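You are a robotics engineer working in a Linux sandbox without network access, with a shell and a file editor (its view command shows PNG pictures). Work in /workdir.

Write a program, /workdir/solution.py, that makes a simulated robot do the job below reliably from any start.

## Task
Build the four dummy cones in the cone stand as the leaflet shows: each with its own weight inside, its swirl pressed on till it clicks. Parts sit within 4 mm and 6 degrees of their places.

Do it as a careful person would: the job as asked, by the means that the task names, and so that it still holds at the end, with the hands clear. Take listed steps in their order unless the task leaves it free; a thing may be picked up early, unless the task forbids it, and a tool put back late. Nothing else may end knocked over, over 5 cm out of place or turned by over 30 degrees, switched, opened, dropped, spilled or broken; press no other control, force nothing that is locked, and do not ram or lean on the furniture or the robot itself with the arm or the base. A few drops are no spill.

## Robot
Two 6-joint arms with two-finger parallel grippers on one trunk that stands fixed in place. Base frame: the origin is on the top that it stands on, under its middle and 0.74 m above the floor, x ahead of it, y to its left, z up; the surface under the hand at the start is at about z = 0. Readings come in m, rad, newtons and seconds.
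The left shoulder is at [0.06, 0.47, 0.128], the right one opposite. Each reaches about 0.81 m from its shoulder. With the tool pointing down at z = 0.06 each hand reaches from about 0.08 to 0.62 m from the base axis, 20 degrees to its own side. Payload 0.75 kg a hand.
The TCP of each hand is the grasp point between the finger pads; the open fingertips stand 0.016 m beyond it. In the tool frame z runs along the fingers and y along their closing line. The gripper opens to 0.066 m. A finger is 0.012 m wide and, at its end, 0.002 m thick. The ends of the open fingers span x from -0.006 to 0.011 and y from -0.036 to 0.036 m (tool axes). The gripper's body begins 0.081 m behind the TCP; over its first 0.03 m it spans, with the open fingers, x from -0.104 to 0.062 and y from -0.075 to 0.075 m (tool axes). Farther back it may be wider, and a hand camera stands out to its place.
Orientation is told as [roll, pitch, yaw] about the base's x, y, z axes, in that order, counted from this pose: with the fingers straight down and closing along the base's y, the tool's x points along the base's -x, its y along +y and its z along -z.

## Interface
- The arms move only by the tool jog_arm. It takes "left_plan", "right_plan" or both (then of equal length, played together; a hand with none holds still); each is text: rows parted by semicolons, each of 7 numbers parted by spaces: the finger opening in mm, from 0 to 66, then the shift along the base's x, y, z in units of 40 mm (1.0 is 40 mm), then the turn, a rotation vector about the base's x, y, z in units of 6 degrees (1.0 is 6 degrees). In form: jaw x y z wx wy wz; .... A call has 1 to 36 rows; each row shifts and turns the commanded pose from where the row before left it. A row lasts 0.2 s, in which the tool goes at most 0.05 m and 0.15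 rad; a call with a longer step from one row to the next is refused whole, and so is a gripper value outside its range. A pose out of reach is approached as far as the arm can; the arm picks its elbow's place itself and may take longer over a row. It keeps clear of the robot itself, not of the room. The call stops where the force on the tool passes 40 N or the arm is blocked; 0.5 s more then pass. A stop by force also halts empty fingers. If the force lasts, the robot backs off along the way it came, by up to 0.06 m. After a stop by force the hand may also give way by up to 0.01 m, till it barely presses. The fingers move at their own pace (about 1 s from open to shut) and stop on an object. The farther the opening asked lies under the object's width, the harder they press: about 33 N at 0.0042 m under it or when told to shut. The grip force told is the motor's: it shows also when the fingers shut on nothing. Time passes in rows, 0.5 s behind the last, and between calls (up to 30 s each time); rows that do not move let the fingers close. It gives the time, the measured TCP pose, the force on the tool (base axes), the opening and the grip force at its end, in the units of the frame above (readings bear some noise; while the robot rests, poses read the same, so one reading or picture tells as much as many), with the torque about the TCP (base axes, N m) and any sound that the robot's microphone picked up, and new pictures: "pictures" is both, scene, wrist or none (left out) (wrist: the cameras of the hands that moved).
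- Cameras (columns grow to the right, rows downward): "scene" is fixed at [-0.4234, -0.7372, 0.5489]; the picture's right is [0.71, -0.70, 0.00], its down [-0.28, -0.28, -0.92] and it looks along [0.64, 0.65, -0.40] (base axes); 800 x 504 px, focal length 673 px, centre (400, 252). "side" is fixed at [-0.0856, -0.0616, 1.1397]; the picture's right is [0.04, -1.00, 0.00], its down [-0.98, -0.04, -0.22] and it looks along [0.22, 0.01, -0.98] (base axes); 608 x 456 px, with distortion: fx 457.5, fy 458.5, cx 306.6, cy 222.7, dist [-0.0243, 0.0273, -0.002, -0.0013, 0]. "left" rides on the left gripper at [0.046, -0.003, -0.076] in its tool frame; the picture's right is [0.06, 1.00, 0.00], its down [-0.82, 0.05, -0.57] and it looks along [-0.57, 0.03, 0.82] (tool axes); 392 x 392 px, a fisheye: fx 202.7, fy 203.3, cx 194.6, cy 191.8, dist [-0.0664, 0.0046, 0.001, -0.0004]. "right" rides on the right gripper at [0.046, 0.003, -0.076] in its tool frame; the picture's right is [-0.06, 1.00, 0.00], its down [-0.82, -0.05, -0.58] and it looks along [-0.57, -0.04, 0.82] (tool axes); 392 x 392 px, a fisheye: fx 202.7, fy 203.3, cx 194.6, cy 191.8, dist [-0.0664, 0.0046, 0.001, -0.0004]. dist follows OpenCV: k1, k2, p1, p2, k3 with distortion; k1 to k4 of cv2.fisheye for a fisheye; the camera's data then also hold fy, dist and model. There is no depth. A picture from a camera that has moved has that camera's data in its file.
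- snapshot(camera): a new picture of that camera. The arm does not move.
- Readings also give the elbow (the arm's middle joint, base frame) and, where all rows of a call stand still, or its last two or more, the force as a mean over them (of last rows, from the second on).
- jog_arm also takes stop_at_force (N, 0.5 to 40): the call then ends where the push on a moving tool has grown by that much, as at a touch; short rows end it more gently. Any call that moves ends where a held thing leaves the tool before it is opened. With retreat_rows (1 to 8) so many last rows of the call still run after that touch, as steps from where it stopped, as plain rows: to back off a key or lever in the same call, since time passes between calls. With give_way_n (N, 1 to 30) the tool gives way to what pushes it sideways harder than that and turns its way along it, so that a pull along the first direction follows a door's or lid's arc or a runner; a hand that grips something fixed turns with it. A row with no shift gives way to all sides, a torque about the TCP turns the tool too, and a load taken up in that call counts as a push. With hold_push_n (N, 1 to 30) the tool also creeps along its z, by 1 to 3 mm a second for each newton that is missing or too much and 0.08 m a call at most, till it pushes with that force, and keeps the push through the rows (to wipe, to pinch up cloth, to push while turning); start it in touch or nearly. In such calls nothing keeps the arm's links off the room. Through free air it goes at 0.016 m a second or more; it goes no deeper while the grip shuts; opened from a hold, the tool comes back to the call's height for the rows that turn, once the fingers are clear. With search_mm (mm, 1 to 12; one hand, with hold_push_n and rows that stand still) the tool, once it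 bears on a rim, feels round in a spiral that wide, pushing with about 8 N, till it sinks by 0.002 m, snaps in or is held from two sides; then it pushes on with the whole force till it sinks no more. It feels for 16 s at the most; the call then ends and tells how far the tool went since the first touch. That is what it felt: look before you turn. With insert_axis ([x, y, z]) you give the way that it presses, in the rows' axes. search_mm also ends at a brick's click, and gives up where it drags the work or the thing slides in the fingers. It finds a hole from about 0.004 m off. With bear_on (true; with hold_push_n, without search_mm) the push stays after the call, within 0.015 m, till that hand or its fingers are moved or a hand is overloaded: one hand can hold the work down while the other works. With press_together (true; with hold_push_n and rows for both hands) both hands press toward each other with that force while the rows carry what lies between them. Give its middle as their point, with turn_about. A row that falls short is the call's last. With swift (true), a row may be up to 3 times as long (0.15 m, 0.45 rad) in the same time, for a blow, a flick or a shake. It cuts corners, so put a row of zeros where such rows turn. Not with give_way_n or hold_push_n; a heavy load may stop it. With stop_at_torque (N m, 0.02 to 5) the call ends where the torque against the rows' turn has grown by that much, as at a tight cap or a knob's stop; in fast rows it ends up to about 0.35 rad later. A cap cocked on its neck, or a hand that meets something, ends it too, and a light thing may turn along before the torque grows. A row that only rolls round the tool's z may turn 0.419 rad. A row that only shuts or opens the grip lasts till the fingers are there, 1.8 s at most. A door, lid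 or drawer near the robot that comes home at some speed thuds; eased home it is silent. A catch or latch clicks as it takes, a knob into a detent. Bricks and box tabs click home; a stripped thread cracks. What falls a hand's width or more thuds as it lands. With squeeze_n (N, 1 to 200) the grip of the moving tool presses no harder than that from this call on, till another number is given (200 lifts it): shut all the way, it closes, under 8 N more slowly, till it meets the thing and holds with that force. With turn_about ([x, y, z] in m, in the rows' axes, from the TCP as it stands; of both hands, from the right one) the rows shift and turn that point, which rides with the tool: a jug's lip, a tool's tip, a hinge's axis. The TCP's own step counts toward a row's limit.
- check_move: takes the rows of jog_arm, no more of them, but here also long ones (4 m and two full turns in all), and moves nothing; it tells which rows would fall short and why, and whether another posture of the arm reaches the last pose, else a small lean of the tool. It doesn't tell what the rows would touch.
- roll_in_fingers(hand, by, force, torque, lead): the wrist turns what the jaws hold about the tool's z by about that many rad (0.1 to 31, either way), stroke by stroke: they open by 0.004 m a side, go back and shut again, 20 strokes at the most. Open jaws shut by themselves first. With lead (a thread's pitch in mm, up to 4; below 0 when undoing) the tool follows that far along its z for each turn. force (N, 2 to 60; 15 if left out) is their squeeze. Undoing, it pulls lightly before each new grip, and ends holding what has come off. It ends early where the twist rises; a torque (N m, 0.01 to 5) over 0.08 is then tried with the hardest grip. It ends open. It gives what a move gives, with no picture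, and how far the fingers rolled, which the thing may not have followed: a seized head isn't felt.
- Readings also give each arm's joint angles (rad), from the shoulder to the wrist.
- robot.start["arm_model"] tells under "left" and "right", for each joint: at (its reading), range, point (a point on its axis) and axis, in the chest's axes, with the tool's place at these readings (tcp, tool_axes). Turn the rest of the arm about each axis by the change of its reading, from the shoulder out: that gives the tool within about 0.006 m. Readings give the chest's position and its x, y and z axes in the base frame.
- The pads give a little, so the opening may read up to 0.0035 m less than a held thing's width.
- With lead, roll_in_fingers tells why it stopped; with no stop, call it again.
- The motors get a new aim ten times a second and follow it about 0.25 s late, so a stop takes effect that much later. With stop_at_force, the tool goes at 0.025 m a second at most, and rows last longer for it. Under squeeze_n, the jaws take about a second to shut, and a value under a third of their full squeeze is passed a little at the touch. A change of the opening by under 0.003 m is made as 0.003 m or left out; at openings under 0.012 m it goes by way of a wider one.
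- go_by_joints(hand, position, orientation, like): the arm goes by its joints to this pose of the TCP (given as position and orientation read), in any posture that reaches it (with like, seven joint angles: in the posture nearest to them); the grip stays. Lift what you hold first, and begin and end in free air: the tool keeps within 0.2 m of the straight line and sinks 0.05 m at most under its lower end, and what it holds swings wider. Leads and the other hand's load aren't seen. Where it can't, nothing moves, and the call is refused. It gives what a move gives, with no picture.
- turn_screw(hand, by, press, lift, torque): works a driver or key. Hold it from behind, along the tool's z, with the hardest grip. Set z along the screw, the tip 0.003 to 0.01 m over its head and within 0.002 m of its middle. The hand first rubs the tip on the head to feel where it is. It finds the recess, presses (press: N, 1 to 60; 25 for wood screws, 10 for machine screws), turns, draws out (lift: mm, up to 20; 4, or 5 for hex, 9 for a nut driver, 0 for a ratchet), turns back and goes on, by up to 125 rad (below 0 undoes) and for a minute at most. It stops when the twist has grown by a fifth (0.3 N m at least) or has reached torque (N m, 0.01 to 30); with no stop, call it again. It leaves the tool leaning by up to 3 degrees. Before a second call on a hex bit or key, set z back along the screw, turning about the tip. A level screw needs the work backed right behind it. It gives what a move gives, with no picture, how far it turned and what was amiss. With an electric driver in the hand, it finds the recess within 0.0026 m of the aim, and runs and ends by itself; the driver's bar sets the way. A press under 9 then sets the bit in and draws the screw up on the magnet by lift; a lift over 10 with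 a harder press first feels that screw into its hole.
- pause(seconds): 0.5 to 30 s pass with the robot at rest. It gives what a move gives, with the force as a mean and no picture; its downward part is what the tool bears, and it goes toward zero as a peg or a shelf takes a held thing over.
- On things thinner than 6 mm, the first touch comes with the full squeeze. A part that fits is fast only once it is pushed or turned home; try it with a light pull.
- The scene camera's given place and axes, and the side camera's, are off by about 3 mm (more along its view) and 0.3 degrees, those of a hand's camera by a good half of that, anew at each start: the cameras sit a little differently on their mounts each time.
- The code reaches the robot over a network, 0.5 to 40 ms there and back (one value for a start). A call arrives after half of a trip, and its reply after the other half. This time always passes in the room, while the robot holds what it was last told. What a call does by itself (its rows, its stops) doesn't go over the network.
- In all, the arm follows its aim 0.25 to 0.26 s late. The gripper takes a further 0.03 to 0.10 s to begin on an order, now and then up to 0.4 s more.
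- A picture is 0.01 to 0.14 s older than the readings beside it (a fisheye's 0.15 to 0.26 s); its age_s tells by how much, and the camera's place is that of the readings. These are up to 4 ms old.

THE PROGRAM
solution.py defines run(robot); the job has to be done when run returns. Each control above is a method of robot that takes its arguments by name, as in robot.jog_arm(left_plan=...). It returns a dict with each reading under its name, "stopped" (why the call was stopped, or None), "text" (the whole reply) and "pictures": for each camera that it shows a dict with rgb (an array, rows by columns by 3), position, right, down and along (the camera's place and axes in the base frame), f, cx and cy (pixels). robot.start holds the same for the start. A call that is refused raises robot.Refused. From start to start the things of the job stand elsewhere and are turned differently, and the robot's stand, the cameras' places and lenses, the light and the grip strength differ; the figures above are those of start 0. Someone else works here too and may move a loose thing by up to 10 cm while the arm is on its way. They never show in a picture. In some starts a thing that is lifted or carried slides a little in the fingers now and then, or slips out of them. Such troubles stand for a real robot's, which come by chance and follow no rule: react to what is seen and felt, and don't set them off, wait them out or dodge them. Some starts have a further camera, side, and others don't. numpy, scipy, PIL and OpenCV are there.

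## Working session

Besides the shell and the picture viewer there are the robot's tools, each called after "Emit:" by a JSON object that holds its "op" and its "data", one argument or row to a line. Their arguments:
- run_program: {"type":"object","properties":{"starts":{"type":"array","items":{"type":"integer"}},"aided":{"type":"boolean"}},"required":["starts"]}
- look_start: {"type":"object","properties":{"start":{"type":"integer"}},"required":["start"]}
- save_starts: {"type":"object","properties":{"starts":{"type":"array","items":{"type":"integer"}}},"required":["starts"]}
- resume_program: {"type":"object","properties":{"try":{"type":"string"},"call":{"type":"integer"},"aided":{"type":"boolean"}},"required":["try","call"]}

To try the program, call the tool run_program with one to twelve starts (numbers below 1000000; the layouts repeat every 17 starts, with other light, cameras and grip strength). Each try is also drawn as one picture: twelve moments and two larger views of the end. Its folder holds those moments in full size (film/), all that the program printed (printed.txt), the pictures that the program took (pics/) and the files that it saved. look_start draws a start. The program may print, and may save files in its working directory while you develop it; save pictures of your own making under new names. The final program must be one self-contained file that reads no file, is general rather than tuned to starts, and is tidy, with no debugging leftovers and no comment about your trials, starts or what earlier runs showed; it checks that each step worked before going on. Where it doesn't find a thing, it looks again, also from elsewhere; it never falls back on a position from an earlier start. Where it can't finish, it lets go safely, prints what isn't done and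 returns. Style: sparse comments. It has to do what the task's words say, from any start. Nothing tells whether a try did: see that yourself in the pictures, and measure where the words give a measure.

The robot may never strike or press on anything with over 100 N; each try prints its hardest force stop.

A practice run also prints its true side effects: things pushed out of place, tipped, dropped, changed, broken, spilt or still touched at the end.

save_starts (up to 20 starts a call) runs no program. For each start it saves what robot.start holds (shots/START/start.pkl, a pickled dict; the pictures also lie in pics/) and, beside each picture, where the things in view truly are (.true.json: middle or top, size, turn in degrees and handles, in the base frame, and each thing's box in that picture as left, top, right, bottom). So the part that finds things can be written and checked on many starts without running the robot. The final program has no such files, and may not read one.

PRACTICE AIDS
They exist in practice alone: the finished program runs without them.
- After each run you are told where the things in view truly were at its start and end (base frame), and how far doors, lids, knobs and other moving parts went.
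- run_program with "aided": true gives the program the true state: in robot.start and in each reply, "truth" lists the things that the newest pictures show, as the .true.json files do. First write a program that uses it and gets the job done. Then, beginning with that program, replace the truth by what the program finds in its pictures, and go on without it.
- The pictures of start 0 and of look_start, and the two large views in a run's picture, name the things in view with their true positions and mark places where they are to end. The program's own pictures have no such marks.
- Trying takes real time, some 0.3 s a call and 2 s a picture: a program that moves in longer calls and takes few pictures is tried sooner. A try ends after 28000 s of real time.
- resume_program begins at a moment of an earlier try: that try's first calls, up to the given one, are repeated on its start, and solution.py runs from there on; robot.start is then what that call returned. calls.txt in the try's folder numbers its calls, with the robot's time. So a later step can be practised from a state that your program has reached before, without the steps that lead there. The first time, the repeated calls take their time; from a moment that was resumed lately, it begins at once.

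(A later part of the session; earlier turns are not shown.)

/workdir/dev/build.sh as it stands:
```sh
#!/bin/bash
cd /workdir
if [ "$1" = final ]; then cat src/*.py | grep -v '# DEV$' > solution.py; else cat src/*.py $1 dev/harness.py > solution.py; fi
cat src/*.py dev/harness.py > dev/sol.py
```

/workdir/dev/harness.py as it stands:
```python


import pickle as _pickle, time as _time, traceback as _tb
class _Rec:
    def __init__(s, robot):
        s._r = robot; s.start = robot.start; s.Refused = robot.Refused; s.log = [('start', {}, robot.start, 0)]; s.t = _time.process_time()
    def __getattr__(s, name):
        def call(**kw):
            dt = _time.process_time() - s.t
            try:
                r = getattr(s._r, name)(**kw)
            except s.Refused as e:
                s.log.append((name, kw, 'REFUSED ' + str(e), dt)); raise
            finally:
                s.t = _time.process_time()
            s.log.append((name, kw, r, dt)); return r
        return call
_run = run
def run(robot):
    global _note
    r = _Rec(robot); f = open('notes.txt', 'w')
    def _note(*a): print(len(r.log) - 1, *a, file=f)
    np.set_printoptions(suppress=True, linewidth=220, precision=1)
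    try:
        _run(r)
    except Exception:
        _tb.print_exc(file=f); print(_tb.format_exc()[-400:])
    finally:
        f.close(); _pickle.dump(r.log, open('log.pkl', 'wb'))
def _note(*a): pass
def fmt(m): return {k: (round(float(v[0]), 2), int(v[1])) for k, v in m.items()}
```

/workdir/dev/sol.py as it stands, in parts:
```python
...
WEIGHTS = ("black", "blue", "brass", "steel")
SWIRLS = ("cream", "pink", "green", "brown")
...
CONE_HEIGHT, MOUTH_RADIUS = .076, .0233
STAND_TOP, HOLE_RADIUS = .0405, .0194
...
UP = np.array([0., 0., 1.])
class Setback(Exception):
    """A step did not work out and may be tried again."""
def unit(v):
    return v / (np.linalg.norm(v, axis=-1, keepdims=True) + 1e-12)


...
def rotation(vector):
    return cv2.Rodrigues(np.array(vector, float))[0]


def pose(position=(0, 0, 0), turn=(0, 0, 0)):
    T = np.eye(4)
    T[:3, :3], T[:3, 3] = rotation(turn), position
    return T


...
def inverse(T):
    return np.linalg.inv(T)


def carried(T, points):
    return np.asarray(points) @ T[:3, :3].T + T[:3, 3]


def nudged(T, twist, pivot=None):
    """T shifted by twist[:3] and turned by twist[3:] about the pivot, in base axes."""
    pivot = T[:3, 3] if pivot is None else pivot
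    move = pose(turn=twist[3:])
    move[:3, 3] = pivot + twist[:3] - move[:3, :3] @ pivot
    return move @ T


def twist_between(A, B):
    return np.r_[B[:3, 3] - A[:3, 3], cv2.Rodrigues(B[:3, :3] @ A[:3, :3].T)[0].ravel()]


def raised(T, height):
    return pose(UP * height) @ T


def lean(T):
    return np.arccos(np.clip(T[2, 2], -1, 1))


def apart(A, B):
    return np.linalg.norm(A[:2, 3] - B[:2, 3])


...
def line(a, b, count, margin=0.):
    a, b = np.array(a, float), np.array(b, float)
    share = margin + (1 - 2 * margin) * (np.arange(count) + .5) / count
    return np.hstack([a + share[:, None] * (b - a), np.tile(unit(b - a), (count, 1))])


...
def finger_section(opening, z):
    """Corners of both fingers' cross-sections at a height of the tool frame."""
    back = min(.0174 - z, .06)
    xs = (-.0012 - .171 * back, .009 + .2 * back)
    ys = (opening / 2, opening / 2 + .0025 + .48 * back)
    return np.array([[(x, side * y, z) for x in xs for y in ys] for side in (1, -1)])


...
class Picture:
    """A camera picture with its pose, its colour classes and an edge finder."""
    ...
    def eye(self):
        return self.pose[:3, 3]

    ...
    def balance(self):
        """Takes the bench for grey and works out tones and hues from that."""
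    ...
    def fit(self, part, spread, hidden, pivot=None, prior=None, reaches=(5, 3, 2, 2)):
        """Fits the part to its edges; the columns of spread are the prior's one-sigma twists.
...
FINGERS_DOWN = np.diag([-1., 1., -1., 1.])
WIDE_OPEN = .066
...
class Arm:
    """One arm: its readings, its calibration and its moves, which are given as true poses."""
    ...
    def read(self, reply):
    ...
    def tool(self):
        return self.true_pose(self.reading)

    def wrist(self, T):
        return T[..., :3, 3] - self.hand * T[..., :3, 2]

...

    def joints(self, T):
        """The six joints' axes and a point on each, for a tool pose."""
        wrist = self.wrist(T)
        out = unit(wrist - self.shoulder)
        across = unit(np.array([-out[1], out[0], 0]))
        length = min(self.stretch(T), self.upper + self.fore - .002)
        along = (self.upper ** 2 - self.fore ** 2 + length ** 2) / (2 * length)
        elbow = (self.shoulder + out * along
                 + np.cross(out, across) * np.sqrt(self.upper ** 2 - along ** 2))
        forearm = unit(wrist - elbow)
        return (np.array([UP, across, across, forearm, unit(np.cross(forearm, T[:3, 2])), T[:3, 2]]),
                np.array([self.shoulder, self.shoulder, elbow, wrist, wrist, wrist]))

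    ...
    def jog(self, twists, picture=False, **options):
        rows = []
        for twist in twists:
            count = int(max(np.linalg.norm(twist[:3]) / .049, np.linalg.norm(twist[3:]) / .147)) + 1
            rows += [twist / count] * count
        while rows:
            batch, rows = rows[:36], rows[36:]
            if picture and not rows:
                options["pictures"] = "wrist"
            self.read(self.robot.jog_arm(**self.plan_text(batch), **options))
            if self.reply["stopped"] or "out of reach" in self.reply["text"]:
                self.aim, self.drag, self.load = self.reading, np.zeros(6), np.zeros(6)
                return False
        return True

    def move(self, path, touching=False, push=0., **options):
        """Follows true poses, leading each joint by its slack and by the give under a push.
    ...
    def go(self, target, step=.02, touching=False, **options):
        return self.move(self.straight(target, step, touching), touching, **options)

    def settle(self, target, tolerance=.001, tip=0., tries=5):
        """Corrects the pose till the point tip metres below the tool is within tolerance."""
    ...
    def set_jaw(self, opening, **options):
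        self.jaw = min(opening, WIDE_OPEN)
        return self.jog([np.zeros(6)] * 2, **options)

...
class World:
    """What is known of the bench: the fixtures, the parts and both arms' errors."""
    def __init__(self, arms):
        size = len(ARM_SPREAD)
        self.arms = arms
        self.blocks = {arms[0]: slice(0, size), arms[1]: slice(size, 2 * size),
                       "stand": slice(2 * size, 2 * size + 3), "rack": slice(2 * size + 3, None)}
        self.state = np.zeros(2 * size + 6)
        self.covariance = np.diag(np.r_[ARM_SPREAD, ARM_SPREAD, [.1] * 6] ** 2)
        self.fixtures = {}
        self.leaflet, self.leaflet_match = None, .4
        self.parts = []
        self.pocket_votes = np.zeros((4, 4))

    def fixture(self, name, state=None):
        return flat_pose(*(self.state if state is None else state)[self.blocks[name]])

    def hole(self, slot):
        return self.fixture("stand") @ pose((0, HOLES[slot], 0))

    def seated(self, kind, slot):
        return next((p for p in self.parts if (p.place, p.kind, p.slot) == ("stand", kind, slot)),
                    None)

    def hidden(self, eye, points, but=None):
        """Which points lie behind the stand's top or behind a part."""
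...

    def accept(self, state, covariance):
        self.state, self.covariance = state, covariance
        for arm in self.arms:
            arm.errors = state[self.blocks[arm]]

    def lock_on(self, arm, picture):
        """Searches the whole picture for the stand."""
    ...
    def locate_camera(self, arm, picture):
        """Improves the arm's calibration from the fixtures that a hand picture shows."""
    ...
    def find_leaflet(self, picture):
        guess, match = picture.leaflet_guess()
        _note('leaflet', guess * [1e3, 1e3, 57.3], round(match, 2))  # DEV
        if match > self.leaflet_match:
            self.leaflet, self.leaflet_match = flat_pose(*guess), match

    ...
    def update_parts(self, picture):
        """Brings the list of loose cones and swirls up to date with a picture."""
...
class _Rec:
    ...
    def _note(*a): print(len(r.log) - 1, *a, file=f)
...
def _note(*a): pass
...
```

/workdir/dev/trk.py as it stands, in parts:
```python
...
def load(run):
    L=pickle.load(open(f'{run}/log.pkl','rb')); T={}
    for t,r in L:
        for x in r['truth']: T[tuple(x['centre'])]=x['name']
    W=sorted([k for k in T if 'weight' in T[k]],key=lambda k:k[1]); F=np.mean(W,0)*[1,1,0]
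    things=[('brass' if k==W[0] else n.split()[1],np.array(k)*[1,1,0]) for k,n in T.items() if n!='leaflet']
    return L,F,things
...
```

View /workdir/start0/pics/000_scene.png

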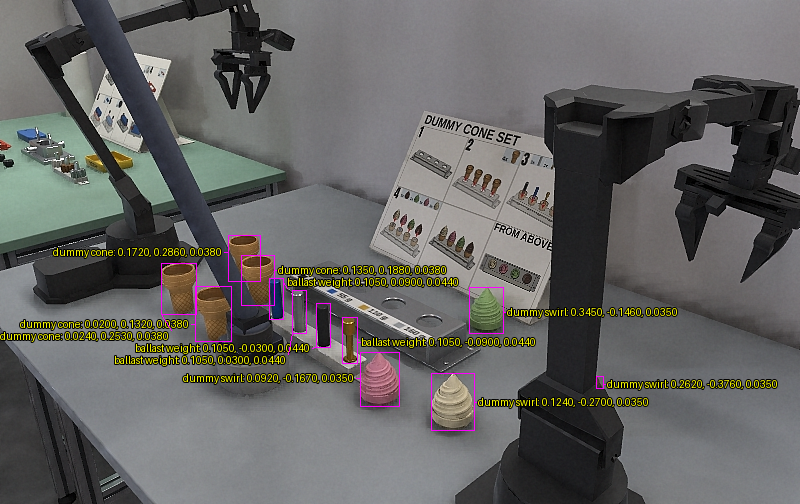

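```bash
cd /workdir; cat > src/e_plan.py <<'EOF'


PAD = np.array([.004, 0, .009])
GRIP_HEIGHT = {"cone": .065, "weight": .071, "swirl": .019}
OPENING = {"cone": WIDE_OPEN, "weight": .036, "swirl": WIDE_OPEN}
RELEASE = {"cone": .064, "weight": .024, "swirl": .064}
# Height of a part's foot when it is home, and where it enters its seat.
SEAT = {"cone": .004, "weight": .008, "swirl": .072}
ENTRY = {"cone": STAND_TOP, "weight": .08, "swirl": .08}
REACH, NEAREST, MOST_ROLL = .592, .125, 2.4
TILTS = np.radians([-20, -10, 0, 5, 10, 15, 20, 25, 30, 35, 40])
SPINS = np.radians(np.arange(0, 360, 15))
RELAY_COST = 2.5


def grasp(kind, tilt=0., spin=0.):
    """The tool pose in a part's frame; tilt turns the hand about its closing line."""
    return (pose(UP * GRIP_HEIGHT[kind], UP * spin) @ pose(turn=(0, -tilt, 0))
            @ FINGERS_DOWN @ pose(-PAD))


def hand_shape(opening):
    """Spheres that cover the hand, as rows of (centre, radius) in the tool frame."""
    corners = np.array([finger_section(opening, z) for z in (.0174, 0, -.018, -.036, -.055)])
    fingers = np.vstack([corners.reshape(-1, 3), corners[:, :, 1::2].mean(2).reshape(-1, 3)])
    rail = [(x, y, -.082, .012) for x in (-.02, .015) for y in np.linspace(-.065, .065, 9)]
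    body = [(.052, 0, -.082, .018), (-.07, 0, -.112, .028), (-.098, 0, -.112, .028),
            (0, 0, -.14, .045), (0, 0, -.2, .045)]
    return np.vstack([np.c_[fingers, np.zeros(len(fingers))], rail, body])


class Planner:
    """Chooses hands, grips and ways that keep clear of what stands on the bench."""

    def __init__(self, world):
        self.world = world

    def clearance(self, poses, spheres, but=()):
        points = poses[..., None, :3, 3] + spheres[:, :3] @ poses[..., :3, :3].swapaxes(-1, -2)
        distance = np.minimum(self.world.distance(points, but), points[..., 2] + .006)
        return (distance - spheres[:, 3]).min(-1)

    def costs(self, arm, poses, opening, rise, but):
        """How awkward tool poses are that are approached from rise metres above."""
        stretch = np.maximum(arm.stretch(poses), arm.stretch(raised(poses, rise)))
        radius = np.linalg.norm((arm.wrist(poses) - arm.shoulder)[..., :2], axis=-1)
        roll = arm.roll(poses)
        usable = (stretch < REACH) & (radius > NEAREST) & (abs(roll) < MOST_ROLL)
        room = np.zeros(usable.shape)
        room[usable] = self.clearance(poses[usable], hand_shape(opening), but)
        cost = (6 * (1 + poses[..., 2, 2]) + .15 * roll ** 2
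                + (np.maximum(stretch - .56, 0) / .03) ** 2
                + (np.maximum(.014 - room, 0) / .006) ** 2)
        return np.where(room > .001, cost, np.inf)

    def best_spins(self, arm, kind, T, opening, rise, but):
        """For each tilt the cheapest spin about a part standing at T, and its cost."""
        poses = T @ np.array([[grasp(kind, tilt, spin) for spin in SPINS] for tilt in TILTS])
        costs = self.costs(arm, poses, opening, rise, but)
        return SPINS[costs.argmin(1)], costs.min(1)

    def seat(self, kind, slot):
        cone = self.world.seated("cone", slot)
        centre = self.world.hole(slot)[:3, 3]
        if cone and kind != "cone":
            centre = carried(cone.pose, UP * CONE_HEIGHT)
        return pose((*centre[:2], SEAT[kind]))

    def in_slot(self, slot):
        return [p for p in self.world.parts if p.place == "stand" and p.slot == slot]

    def free_spots(self, part, count=8):
        """Places on the bench with room around them, as near to both arms as can be."""
        xs, ys = np.meshgrid(np.arange(.08, .5, .02), np.arange(-.3, .31, .02))
        spots = np.c_[xs.ravel(), ys.ravel(), np.zeros(xs.size)]
        room = np.minimum(*(self.world.distance(spots + UP * z, [part]) for z in (.002, .06)))
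        far = np.max([np.linalg.norm(spots - arm.shoulder, axis=1) for arm in self.world.arms], 0)
        rank = np.where(room > .042, far - np.minimum(room, .08), np.inf)
        best = []
        while len(best) < count and np.isfinite(rank.min()):
            best.append(spots[rank.argmin()])
            rank[np.linalg.norm(spots - best[-1], axis=1) < .05] = np.inf
        return [pose(spot) for spot in best]

    def plan(self, part, slot):
        """The next leg of a part's way to a slot: (cost, arm, tilt, spin, spot).

        The spot is where the part is set down for another grip, or None if it goes straight in.
        """
        kind, arms = part.kind, self.world.arms
        seat, rise = self.seat(kind, slot), ENTRY[kind] - SEAT[kind] + .012
        picks = {arm: self.best_spins(arm, kind, pose(part.pose[:3, 3]), OPENING[kind], .04, [part])
                 for arm in arms}
        places = {arm: self.best_spins(arm, kind, seat, RELEASE[kind], rise,
                                       [part] + self.in_slot(slot))[1] for arm in arms}

        def options(ends, extra, spot):
            for arm in arms:
                total = picks[arm][1] + ends[arm]
                k = total.argmin()
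                yield total[k] + extra, arm, TILTS[k], picks[arm][0][k], spot

        plans = list(options(places, 0, None))
        if min(plan[0] for plan in plans) > RELAY_COST:
            for spot in self.free_spots(part):
                there = {arm: self.best_spins(arm, kind, spot, OPENING[kind], .04, [part])[1]
                         for arm in arms}
                rest = min((there[arm] + places[arm]).min() for arm in arms)
                plans += options(there, RELAY_COST + rest, spot)
        return min(plans, key=lambda plan: plan[0])

    def put_pose(self, arm, foot, rise, but):
        """The best turn for setting the held part upright with its foot at a point."""
        stands = np.array([pose(foot, UP * spin) for spin in SPINS])
        costs = self.costs(arm, stands @ inverse(arm.hold), RELEASE[arm.held.kind], rise,
                           [arm.held] + but)
        _note('put cost', costs.min())  # DEV
        return stands[costs.argmin()] if np.isfinite(costs.min()) else None

    def route(self, arm, target, but=()):
        """Up, round the arm's base and down again, as low as leaves room to spare."""
        start, spheres = arm.tool, hand_shape(max(arm.opening, arm.jaw))
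        if arm.held:
            heights = np.linspace(.015, arm.held.height - .015, 4)
            radii = np.maximum(np.interp(heights, *arm.held.profile.T[::-1]), .015)
            spheres = np.vstack([spheres, np.c_[carried(arm.hold, np.outer(heights, UP)), radii]])
        first, last = arm.polar(start), arm.polar(target)
        pace = np.array([.03 / max(first[1], last[1]), .03, .03, .1, .1, .1])
        routes = []
        for level in np.arange(min(first[2], last[2]), .33, .02):
            corners = np.array([first, first, last, last])
            corners[1:3, 2] = np.maximum(corners[1:3, 2], level)
            legs = [[arm.within_reach(arm.from_polar(step)) for step in
                     np.linspace(a, b, int(np.ceil(np.linalg.norm((b - a) / pace))) + 1)[1:]]
                    for a, b in zip(corners[:-1], corners[1:])]
            room = self.clearance(np.array(legs[0][-1:] + legs[1] or [target]), spheres,
                                  [arm.held, *but]).min()
            routes.append((room, sum(legs, [])))
            if room > (.02 if apart(start, target) > .03 else .004):
                break
        room, path = max(routes, key=lambda route: route[0])
        _note('route', round(level, 2), round(room * 1e3), len(path))  # DEV
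        if room < 0:
            raise Setback("there is no free way for the %s arm" % arm.side)
        return path
EOF
python3 - <<'EOF'
import re
p='/workdir/src/c_arm.py'; s=open(p).read()
s=s.replace('''    def joints(self, T):
''','''    def polar(self, T):
        """A tool pose as bearing, radius, height, two leans and the roll."""
        bearing = self.bearing(T[:3, 3])
        R = rotation(-UP * bearing) @ (T @ FINGERS_DOWN)[:3, :3]
        swing = unit(np.cross(UP, R[:, 2])) * lean(R)
        spun = rotation(-swing) @ R
        return np.r_[bearing, np.linalg.norm(T[:2, 3] - self.shoulder[:2]), T[2, 3], swing[:2],
                     np.arctan2(spun[1, 0], spun[0, 0])]

    def from_polar(self, values):
        bearing, radius, height, sideways, outward, roll = values
        return (pose(self.shoulder * (1, 1, 0), UP * bearing)
                @ pose((radius, 0, height), (sideways, outward, 0))
                @ pose(turn=UP * roll) @ FINGERS_DOWN)

    def within_reach(self, T):
        """The pose with the fingers leaning outward as far as is needed to reach it."""
        across = np.cross(unit((T[:3, 3] - self.shoulder) * (1, 1, 0)), UP)
        for _ in range(80):
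            if self.stretch(T) <= REACH + .002:
                break
            T = nudged(T, np.r_[0, 0, 0, across * .01])
        return T

    def joints(self, T):
''')
open(p,'w').write(s)
p='/workdir/src/d_world.py'; s=open(p).read()
s=s.replace('''    def accept(self, state, covariance):
        self.state''','''    def accept(self, state, covariance):
        for part in self.parts:
            if part.place in self.fixtures:
                part.pose = (self.fixture(part.place, state) @ inverse(self.fixture(part.place))
                             @ part.pose)
        self.state''')
open(p,'w').write(s)
EOF
cat > src/f_job.py <<'EOF'


class Job:
    """Finds the parts and builds the cones, checking each step."""

    def __init__(self, robot):
        self.robot = robot
        self.arms = [Arm(robot, "left"), Arm(robot, "right")]
        self.world = World(self.arms)
        self.planner = Planner(self.world)

    def look(self, arm):
        picture = arm.picture()
        self.world.locate_camera(arm, picture)
        if arm.held:
            arm.held.pose = arm.tool @ arm.hold
        return picture

    def travel(self, arm, target, but=(), picture=True):
        for other in self.arms:
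            if other is not arm and not other.parked and picture:
                self.park(other)
        arm.parked = False
        if not arm.move(self.planner.route(arm, target, but), picture=picture):
            raise Setback("the %s arm was stopped on its way" % arm.side)

    def park(self, arm):
        outward = np.sign(arm.shoulder[1])
        self.travel(arm, arm.from_polar((.3 * outward, .24, .22, 0, 0, 0)), picture=False)
        arm.parked = True

    def view_of(self, arm, point, back=.1, height=.19, roll=0., tilt=0.):
        """A tool pose from which the hand camera sees a point of the bench."""
        heading = arm.bearing(point) + roll
        return arm.within_reach(pose((*point[:2], height), UP * heading)
                                @ pose((-back, 0, 0), (0, -tilt, 0)) @ FINGERS_DOWN)

    def scan(self, arm, view):
        self.travel(arm, view)
        picture = self.look(arm)
        if arm.calibrated:
            self.world.find_leaflet(picture)
            self.world.update_parts(picture)

    def overview(self):
        for camera in self.robot.start["pictures"]:
            if camera not in ("left", "right"):
                picture = Picture(self.robot.snapshot(camera=camera)["pictures"][camera])
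                picture.balance()
                self.world.find_leaflet(picture)
                self.world.update_parts(picture)

    def survey(self):
        world = self.world
        for arm in self.arms:
            arm.picture()
        for arm in self.arms:
            side = np.sign(arm.shoulder[1])
            for x, y in (.3, .08), (.3, -.02), (.38, .08), (.22, .08), (.3, .18):
                if not arm.calibrated:
                    self.scan(arm, self.view_of(arm, np.array([x, side * y]), height=.22))
            if not arm.calibrated:
                raise Setback("the %s hand camera does not find the stand" % arm.side)
            for y, back, height, roll in (.12, .2, .16, 0), (.06, .08, .16, .9), (0, .04, .2, -.3):
                point = carried(world.fixture("stand"), (0, side * y, 0))
                self.scan(arm, self.view_of(arm, point, back, height, side * roll))
            for x in -.13, -.16, .1:
                if world.pocket_votes is not None:
                    point = carried(world.fixture("stand"), (x, side * .03, 0))
                    self.scan(arm, self.view_of(arm, point, .08, .19, -side * .4))
        self.park(self.arms[1])
        self.overview()
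        _note('parts', [(p.name, p.pose[:3, 3] * 1e3) for p in world.parts])  # DEV

    def sight(self, picture, part):
        """Measures a standing part anew from close by."""
        world = self.world
        if part.place == "bench" and part.kind != "weight":
            before = part.pose
            world.update_parts(picture)
            if part.seen_in is not picture or apart(before, part.pose) > .025:
                raise Setback("the %s is not where it was" % part.name)
        else:
            quality = picture.fit(part, np.diag([.002, .002, .0005, .01, .01, .001]),
                                  lambda points: world.hidden(picture.eye, points, part))
            part.quality = quality
        _note('sight', part.name, part.pose[:3, 3] * 1e3, np.round(part.quality, 2) * 100)  # DEV

    def pick(self, arm, part, tilt, spin):
        def grip(height=0.):
            return pose(part.pose[:3, 3] + UP * height) @ grasp(part.kind, tilt, spin)

        hover = .025 + part.height - GRIP_HEIGHT[part.kind]
        arm.jaw = OPENING[part.kind]
        self.travel(arm, arm.within_reach(grip(hover + .01)))
        self.sight(self.look(arm), part)
        arm.settle(arm.within_reach(grip(min(hover - .008, .04))), .002)
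        if not arm.go(grip(), .005, stop_at_force=18, picture=True):
            raise Setback("the fingers met something beside the %s" % part.name)
        self.sight(self.look(arm), part)
        arm.settle(grip(), .0012)
        arm.set_jaw(0)
        _note('grip', arm.opening)  # DEV
        if abs(arm.opening - 2 * part.radius + .001) > .005:
            raise Setback("the fingers missed the %s" % part.name)
        hold = inverse(arm.tool) @ pose(part.pose[:3, 3], UP * spin)
        hold[1, 3] -= carried(hold, UP * GRIP_HEIGHT[part.kind])[1]
        arm.held, arm.hold, part.place = part, hold, "hand"
        arm.go(raised(arm.tool, .03), .008)

    def check_hold(self, arm):
        """Measures how the part sits in the fingers."""
        part, picture = arm.held, self.look(arm)
        if arm.opening < 2 * part.radius - .008:
            raise Setback("the %s slipped out" % part.name)
        axes = np.kron(np.eye(2), arm.tool[:3, :3])
        pivot, before = UP * GRIP_HEIGHT[part.kind], arm.hold
        quality = picture.fit(part, axes * [.002, .0005, .002, .005, .03, .005],
                              lambda points: self.world.hidden(picture.eye, points, part), pivot)
        arm.hold = inverse(arm.tool) @ part.pose
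        _note('hold', np.round(quality, 2) * [100, 1], twist_between(before @ pose(pivot), arm.hold @ pose(pivot)) * 1e3)  # DEV
        return picture

    def put(self, arm, slot, spot):
        part, planner = arm.held, self.planner
        kind = part.kind

        def foot():
            return (planner.seat(kind, slot) if spot is None else spot)[:3, 3]

        def aim(height):
            ahead = arm.tool @ arm.hold
            upright = rotation(unit(np.cross(ahead[:3, 2], UP)) * lean(ahead)) @ ahead[:3, :3]
            T = pose(foot() + UP * height)
            T[:3, :3] = upright
            return T @ inverse(arm.hold)

        depth = ENTRY[kind] - SEAT[kind] if spot is None else 0
        stand = planner.put_pose(arm, foot(), depth + .01, planner.in_slot(slot) if spot is None else [])
        self.travel(arm, arm.within_reach(raised(stand, depth + .02) @ inverse(arm.hold)))
        self.check_hold(arm)
        arm.go(aim(depth + .006), .01, picture=True)
        self.check_hold(arm)
        arm.settle(aim(depth + .004), .0006, GRIP_HEIGHT[kind])
        if kind == "swirl" and spot is None:
            arm.go(aim(depth - .004), .002, stop_at_force=15, picture=True)
            self.check_hold(arm)
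            for push in 5, 10, 15, 20, 25, 30:
                arm.go(aim(0), .002, True, push=push)
                _note('press', push, twist_between(aim(0), arm.tool) * 1e3, arm.force, [k for k in arm.reply if 'ound' in k], arm.reply['text'][-200:] if 'click' in arm.reply['text'] else '')  # DEV
                if "click" in arm.reply["text"]:
                    break
            self.check_hold(arm)
            arm.go(arm.tool, .002, True)
        else:
            for height in (depth - .006, depth * .4, .002, -.002) if depth else (0,):
                free = arm.go(aim(height), .004, stop_at_force=15)
                _note('down', round(height * 1e3), free, twist_between(aim(height), arm.tool) * 1e3, arm.force)  # DEV
                if not free:
                    break
        part.pose, arm.held = pose(foot()), None
        part.place, part.slot = ("stand", slot) if spot is None else ("bench", None)
        arm.set_jaw(RELEASE[kind])
        arm.move([arm.within_reach(raised(arm.tool, h)) for h in np.arange(.006, .05, .008)], picture=True)
        picture = self.look(arm)
        before = part.pose
        quality = picture.fit(part, np.diag([.002, .002, .004, .02, .02, .001]),
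                              lambda points: self.world.hidden(picture.eye, points, part))
        _note('placed', part.name, slot, np.round(quality, 2) * [100, 1], twist_between(before, part.pose) * 1e3)  # DEV
        part.pose = before

    def fit_next(self, kind):
        world, choices = self.world, []
        for slot in range(4):
            if not world.seated(kind, slot):
                name = {"cone": "cone", "weight": WEIGHTS[slot], "swirl": SWIRLS[slot]}[kind]
                plans = [(*self.planner.plan(part, slot), part, slot) for part in world.parts
                         if part.name == name and part.place != "stand"]
                choices.append(min(plans, key=lambda plan: plan[0]))
        _note('choices', [(round(c[0], 1), c[1].side, round(np.degrees(c[2])), c[4] is not None, c[6]) for c in choices])  # DEV
        cost, arm, tilt, spin, spot, part, slot = max(
            choices, key=lambda c: np.isfinite(c[0]) * np.linalg.norm(world.hole(c[6])[:3, 3] - c[1].shoulder))
        _note('PLAN', part.name, slot, round(cost, 1), arm.side, round(np.degrees(tilt)), spot if spot is None else spot[:2, 3] * 1e3)  # DEV
        self.pick(arm, part, tilt, spin)
        self.put(arm, slot, spot)

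    def build(self):
        self.survey()
        for kind in "cone", "weight", "swirl":
            for _ in range(12):
                if all(self.world.seated(kind, slot) for slot in range(4)):
                    break
                try:
                    self.fit_next(kind)
                except Setback as setback:
                    _note('SETBACK', setback)  # DEV
                    if "not where" not in str(setback):
                        raise


def run(robot):
    Job(robot).build()
EOF
sed -i 's/self.leaflet, self.leaflet_match = None, .4/self.leaflet, self.leaflet_match = None, .85/' src/d_world.py
bash dev/build.sh
cat > dev/fake.py <<'EOF'
# kinematic stand-in that only catches coding errors
import sol,pickle,sys; from sol import *
L=pickle.load(open('/workdir/runs/005_start4/log.pkl','rb'))
class Rb:
    start=L[0][1]; Refused=KeyError
rb=Rb(); J=Job(rb); W=J.world
for a in J.arms: a.picture()
for i in (3,4):
    p=Picture(list(L[i][1]['pictures'].values())[0]); p.balance(); W.find_leaflet(p); W.update_parts(p)
sol._note=print; np.set_printoptions(suppress=True,linewidth=220,precision=1)
for a,idx in zip(J.arms,(range(5,11),range(28,34))):
    for i in idx:
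        a.read(L[i][1]); p=a.picture(); sol._note=lambda *a:0; W.locate_camera(a,p); sol._note=print
        if a.calibrated: W.update_parts(p); W.find_leaflet(p)
import time
for part in W.parts:
    for slot in (0,3):
        t=time.time(); c=J.planner.plan(part,slot); print(part.name,part.pose[:2,3]*1e3,slot,round(c[0],1),c[1].side,np.degrees(c[2:4]),c[4] is not None and c[4][:2,3]*1e3,round(time.time()-t,2))
t=time.time(); P=J.planner.route(c[1],raised(pose(part.pose[:3,3])@grasp(part.kind,*c[2:4]),.05)); print(time.time()-t)
EOF
cd dev; OMP_NUM_THREADS=1 python3 fake.py
```

```text
leaflet [508.  64.   0.] 0.89
leaflet [296.  24.   2.] 0.66
leaflet [308.  36.   2.] 0.76
leaflet [304.  28.   2.] 0.66
leaflet [200. 180.  18.] 0.39
leaflet [516.  72.   8.] 0.46
leaflet [280.  96.   0.] 0.69
leaflet [500.  92.   0.] 0.61
leaflet [308.  68.  -2.] 0.7
leaflet [296.  16.  -2.] 0.73
leaflet [288.  12.   0.] 0.58
cone [123.9 181.5] 0 0.0 left [  0. 285.] False 0.05
cone [123.9 181.5] 3 0.9 left [ 20. 285.] False 0.05
cone [341.3 273.9] 0 0.0 left [  0. 330.] False 0.05
cone [341.3 273.9] 3 0.9 left [ 20. 330.] False 0.05
cone [249.1 398.2] 0 0.0 left [  0. 345.] False 0.05
cone [249.1 398.2] 3 0.9 left [ 20. 345.] False 0.05
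cream [ 435.5 -150.5] 0 2.6 right [ 5. 45.] [120. -60.] 0.34
cream [ 435.5 -150.5] 3 0.0 right [ 0. 45.] False 0.06
pink [ 346.9 -238. ] 0 2.6 right [ 5. 45.] [120. -60.] 0.36
pink [ 346.9 -238. ] 3 0.0 right [ 0. 45.] False 0.06
green [441.1 112.9] 0 0.0 left [  0. 315.] False 0.06
green [441.1 112.9] 3 0.8 left [ 20. 315.] False 0.06
brown [ 343.8 -362.2] 0 2.6 right [ 5. 15.] [120. -60.] 0.36
brown [ 343.8 -362.2] 3 0.0 right [ 0. 15.] False 0.06
cone [336.9 426.5] 0 0.0 left [  0. 345.] False 0.06
cone [336.9 426.5] 3 0.9 left [ 20. 345.] False 0.06
blue [205.  139.9] 0 0.0 left [  0. 300.] False 0.07
blue [205.  139.9] 3 1.2 left [ 25. 300.] False 0.07
steel [205.3  79.9] 0 0.0 left [  0. 285.] False 0.07
steel [205.3  79.9] 3 0.3 right [10. 75.] False 0.07
black [205.5  19.9] 0 0.0 left [  0. 285.] False 0.08
black [205.5  19.9] 3 0.0 right [ 0. 75.] False 0.08
brass [205.7 -40.1] 0 0.0 left [  5. 285.] False 0.07
brass [205.7 -40.1] 3 0.0 right [ 0. 75.] False 0.07
route 0.13 41 9
0.0028569698333740234
```

Emit:
{"op": "run_program", "data": {
  "starts": [4,5,6],
  "aided": true
}}

```text
start 4: the program ran to its end; ended at 58 s after 20 calls; force stops 0; side effects: dc cone is still touched; picture: runs/007_start4/film.png
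truly, at the start (base frame, m): dummy cone middle [0.342, 0.272, 0.038], turned -141.0 degrees; ballast weight middle [0.205, 0.02, 0.044], turned -90.0 degrees; dummy cone middle [0.25, 0.397, 0.038], turned 72.0 degrees; ballast weight middle [0.205, 0.14, 0.044], turned -90.0 degrees; dummy cone middle [0.337, 0.423, 0.038], turned 113.0 degrees; ballast weight middle [0.205, -0.04, 0.044], turned -90.0 degrees; dummy cone middle [0.123, 0.18, 0.038], turned -23.0 degrees; ballast weight middle [0.205, 0.08, 0.044], turned -90.0 degrees; dummy swirl middle [0.434, -0.152, 0.035], turned 179.0 degrees; dummy swirl middle [0.346, -0.239, 0.035], turned -133.0 degrees; dummy swirl middle [0.44, 0.112, 0.035], turned 75.0 degrees; dummy swirl middle [0.342, -0.363, 0.035], turned 31.0 degrees; leaflet middle [0.591, 0.071, 0.133], turned -88.0 degrees
truly, at the end (base frame, m): dummy cone middle [0.342, 0.272, 0.038], turned -141.0 degrees; ballast weight middle [0.205, 0.02, 0.044], turned -90.0 degrees; dummy cone middle [0.25, 0.397, 0.038], turned 72.0 degrees; ballast weight middle [0.205, 0.14, 0.044], turned -90.0 degrees; dummy cone middle [0.337, 0.423, 0.038], turned 113.0 degrees; ballast weight middle [0.205, -0.04, 0.044], turned -90.0 degrees; dummy cone middle [0.139, 0.197, 0.041], turned -82.0 degrees; ballast weight middle [0.205, 0.08, 0.044], turned -90.0 degrees; dummy swirl middle [0.434, -0.152, 0.035], turned 179.0 degrees; dummy swirl middle [0.346, -0.239, 0.035], turned -133.0 degrees; dummy swirl middle [0.44, 0.112, 0.035], turned 75.0 degrees; dummy swirl middle [0.342, -0.363, 0.035], turned 31.0 degrees
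 Job(robot).build()
    ~~~~~~~~~~~~~~~~^^
  File "solution.py", line 1336, in build
    self.fit_next(kind)
    ~~~~~~~~~~~~~^^^^^^
  File "solution.py", line 1326, in fit_next
    self.pick(arm, part, tilt, spin)
    ~~~~~~~~~^^^^^^^^^^^^^^^^^^^^^^^
  File "solution.py", line 1247, in pick
    raise Setback("the fingers missed the %s" % part.name)
<run_path>.Setback: the fingers missed the cone

start 5: the program ran to its end; ended at 93 s after 40 calls; force stops 0; side effects: none; picture: runs/007_start5/film.png
truly, at the start (base frame, m): dummy cone middle [0.088, 0.073, 0.038], turned -46.0 degrees; ballast weight middle [0.205, -0.03, 0.044], turned -90.0 degrees; dummy cone middle [0.165, 0.204, 0.038], turned -77.0 degrees; ballast weight middle [0.205, 0.09, 0.044], turned -90.0 degrees; dummy cone middle [0.421, 0.297, 0.038], turned -147.0 degrees; ballast weight middle [0.205, -0.09, 0.044], turned -90.0 degrees; dummy cone middle [0.014, 0.208, 0.038], turned 134.0 degrees; ballast weight middle [0.205, 0.03, 0.044], turned -90.0 degrees; dummy swirl middle [0.417, -0.12, 0.035], turned 4.0 degrees; dummy swirl middle [0.302, -0.261, 0.035], turned -148.0 degrees; dummy swirl middle [0.195, -0.272, 0.035], turned -173.0 degrees; dummy swirl middle [0.079, -0.115, 0.035], turned 100.0 degrees; leaflet middle [0.582, 0.028, 0.133], turned -92.0 degrees
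truly, at the end (base frame, m): dummy cone middle [0.088, 0.073, 0.038], turned -46.0 degrees; ballast weight middle [0.205, -0.03, 0.044], turned -90.0 degrees; dummy cone middle [0.165, 0.204, 0.038], turned -77.0 degrees; ballast weight middle [0.205, 0.09, 0.044], turned -90.0 degrees; dummy cone middle [0.421, 0.297, 0.038], turned -147.0 degrees; ballast weight middle [0.205, -0.09, 0.044], turned -90.0 degrees; dummy cone middle [0.354, 0.054, 0.06], turned 156.0 degrees; ballast weight middle [0.205, 0.03, 0.044], turned -90.0 degrees; dummy swirl middle [0.417, -0.12, 0.035], turned 4.0 degrees; dummy swirl middle [0.302, -0.261, 0.035], turned -148.0 degrees; dummy swirl middle [0.195, -0.272, 0.035], turned -173.0 degrees; dummy swirl middle [0.079, -0.115, 0.035], turned 100.0 degrees
tilt, spin)
    ~~~~~~~~~^^^^^^^^^^^^^^^^^^^^^^^
  File "solution.py", line 1239, in pick
    arm.settle(arm.within_reach(grip(min(hover - .008, .04))), .002)
    ~~~~~~~~~~^^^^^^^^^^^^^^^^^^^^^^^^^^^^^^^^^^^^^^^^^^^^^^^^^^^^^^
  File "solution.py", line 688, in settle
    raise Setback("the %s arm does not get to its place" % self.side)
<run_path>.Setback: the right arm does not get to its place

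start 6: the program ran to its end; ended at 72 s after 29 calls; force stops 0; side effects: dc cone is still touched; picture: runs/007_start6/film.png
truly, at the start (base frame, m): dummy cone middle [0.371, 0.211, 0.038], turned 102.0 degrees; ballast weight middle [0.155, -0.03, 0.044], turned -90.0 degrees; dummy cone middle [0.202, 0.404, 0.038], turned -49.0 degrees; ballast weight middle [0.155, 0.09, 0.044], turned -90.0 degrees; dummy cone middle [0.034, 0.11, 0.038], turned 133.0 degrees; ballast weight middle [0.155, -0.09, 0.044], turned -90.0 degrees; dummy cone middle [0.196, 0.279, 0.038], turned 93.0 degrees; ballast weight middle [0.155, 0.03, 0.044], turned -90.0 degrees; dummy swirl middle [0.257, -0.382, 0.035], turned 109.0 degrees; dummy swirl middle [0.118, -0.189, 0.035], turned -140.0 degrees; dummy swirl middle [0.343, -0.308, 0.035], turned -158.0 degrees; dummy swirl middle [0.464, -0.19, 0.035], turned -83.0 degrees; leaflet middle [0.562, 0.074, 0.133], turned -91.0 degrees
truly, at the end (base frame, m): dummy cone middle [0.371, 0.211, 0.038], turned 102.0 degrees; ballast weight middle [0.155, -0.03, 0.044], turned -90.0 degrees; dummy cone middle [0.258, 0.359, 0.038], turned -54.0 degrees; ballast weight middle [0.155, 0.09, 0.044], turned -90.0 degrees; dummy cone middle [0.268, 0.034, 0.081], turned 162.0 degrees; ballast weight middle [0.155, -0.09, 0.044], turned -90.0 degrees; dummy cone middle [0.196, 0.279, 0.038], turned 93.0 degrees; ballast weight middle [0.155, 0.03, 0.044], turned -90.0 degrees; dummy swirl middle [0.257, -0.382, 0.035], turned 109.0 degrees; dummy swirl middle [0.118, -0.189, 0.035], turned -140.0 degrees; dummy swirl middle [0.343, -0.308, 0.035], turned -158.0 degrees; dummy swirl middle [0.464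, -0.19, 0.035], turned -83.0 degrees; leaflet middle [0.562, 0.074, 0.133], turned -91.0 degrees
fit_next
    self.put(arm, slot, spot)
    ~~~~~~~~^^^^^^^^^^^^^^^^^
  File "solution.py", line 1286, in put
    arm.settle(aim(depth + .004), .0006, GRIP_HEIGHT[kind])
    ~~~~~~~~~~^^^^^^^^^^^^^^^^^^^^^^^^^^^^^^^^^^^^^^^^^^^^^
  File "solution.py", line 688, in settle
    raise Setback("the %s arm does not get to its place" % self.side)
<run_path>.Setback: the left arm does not get to its place
```

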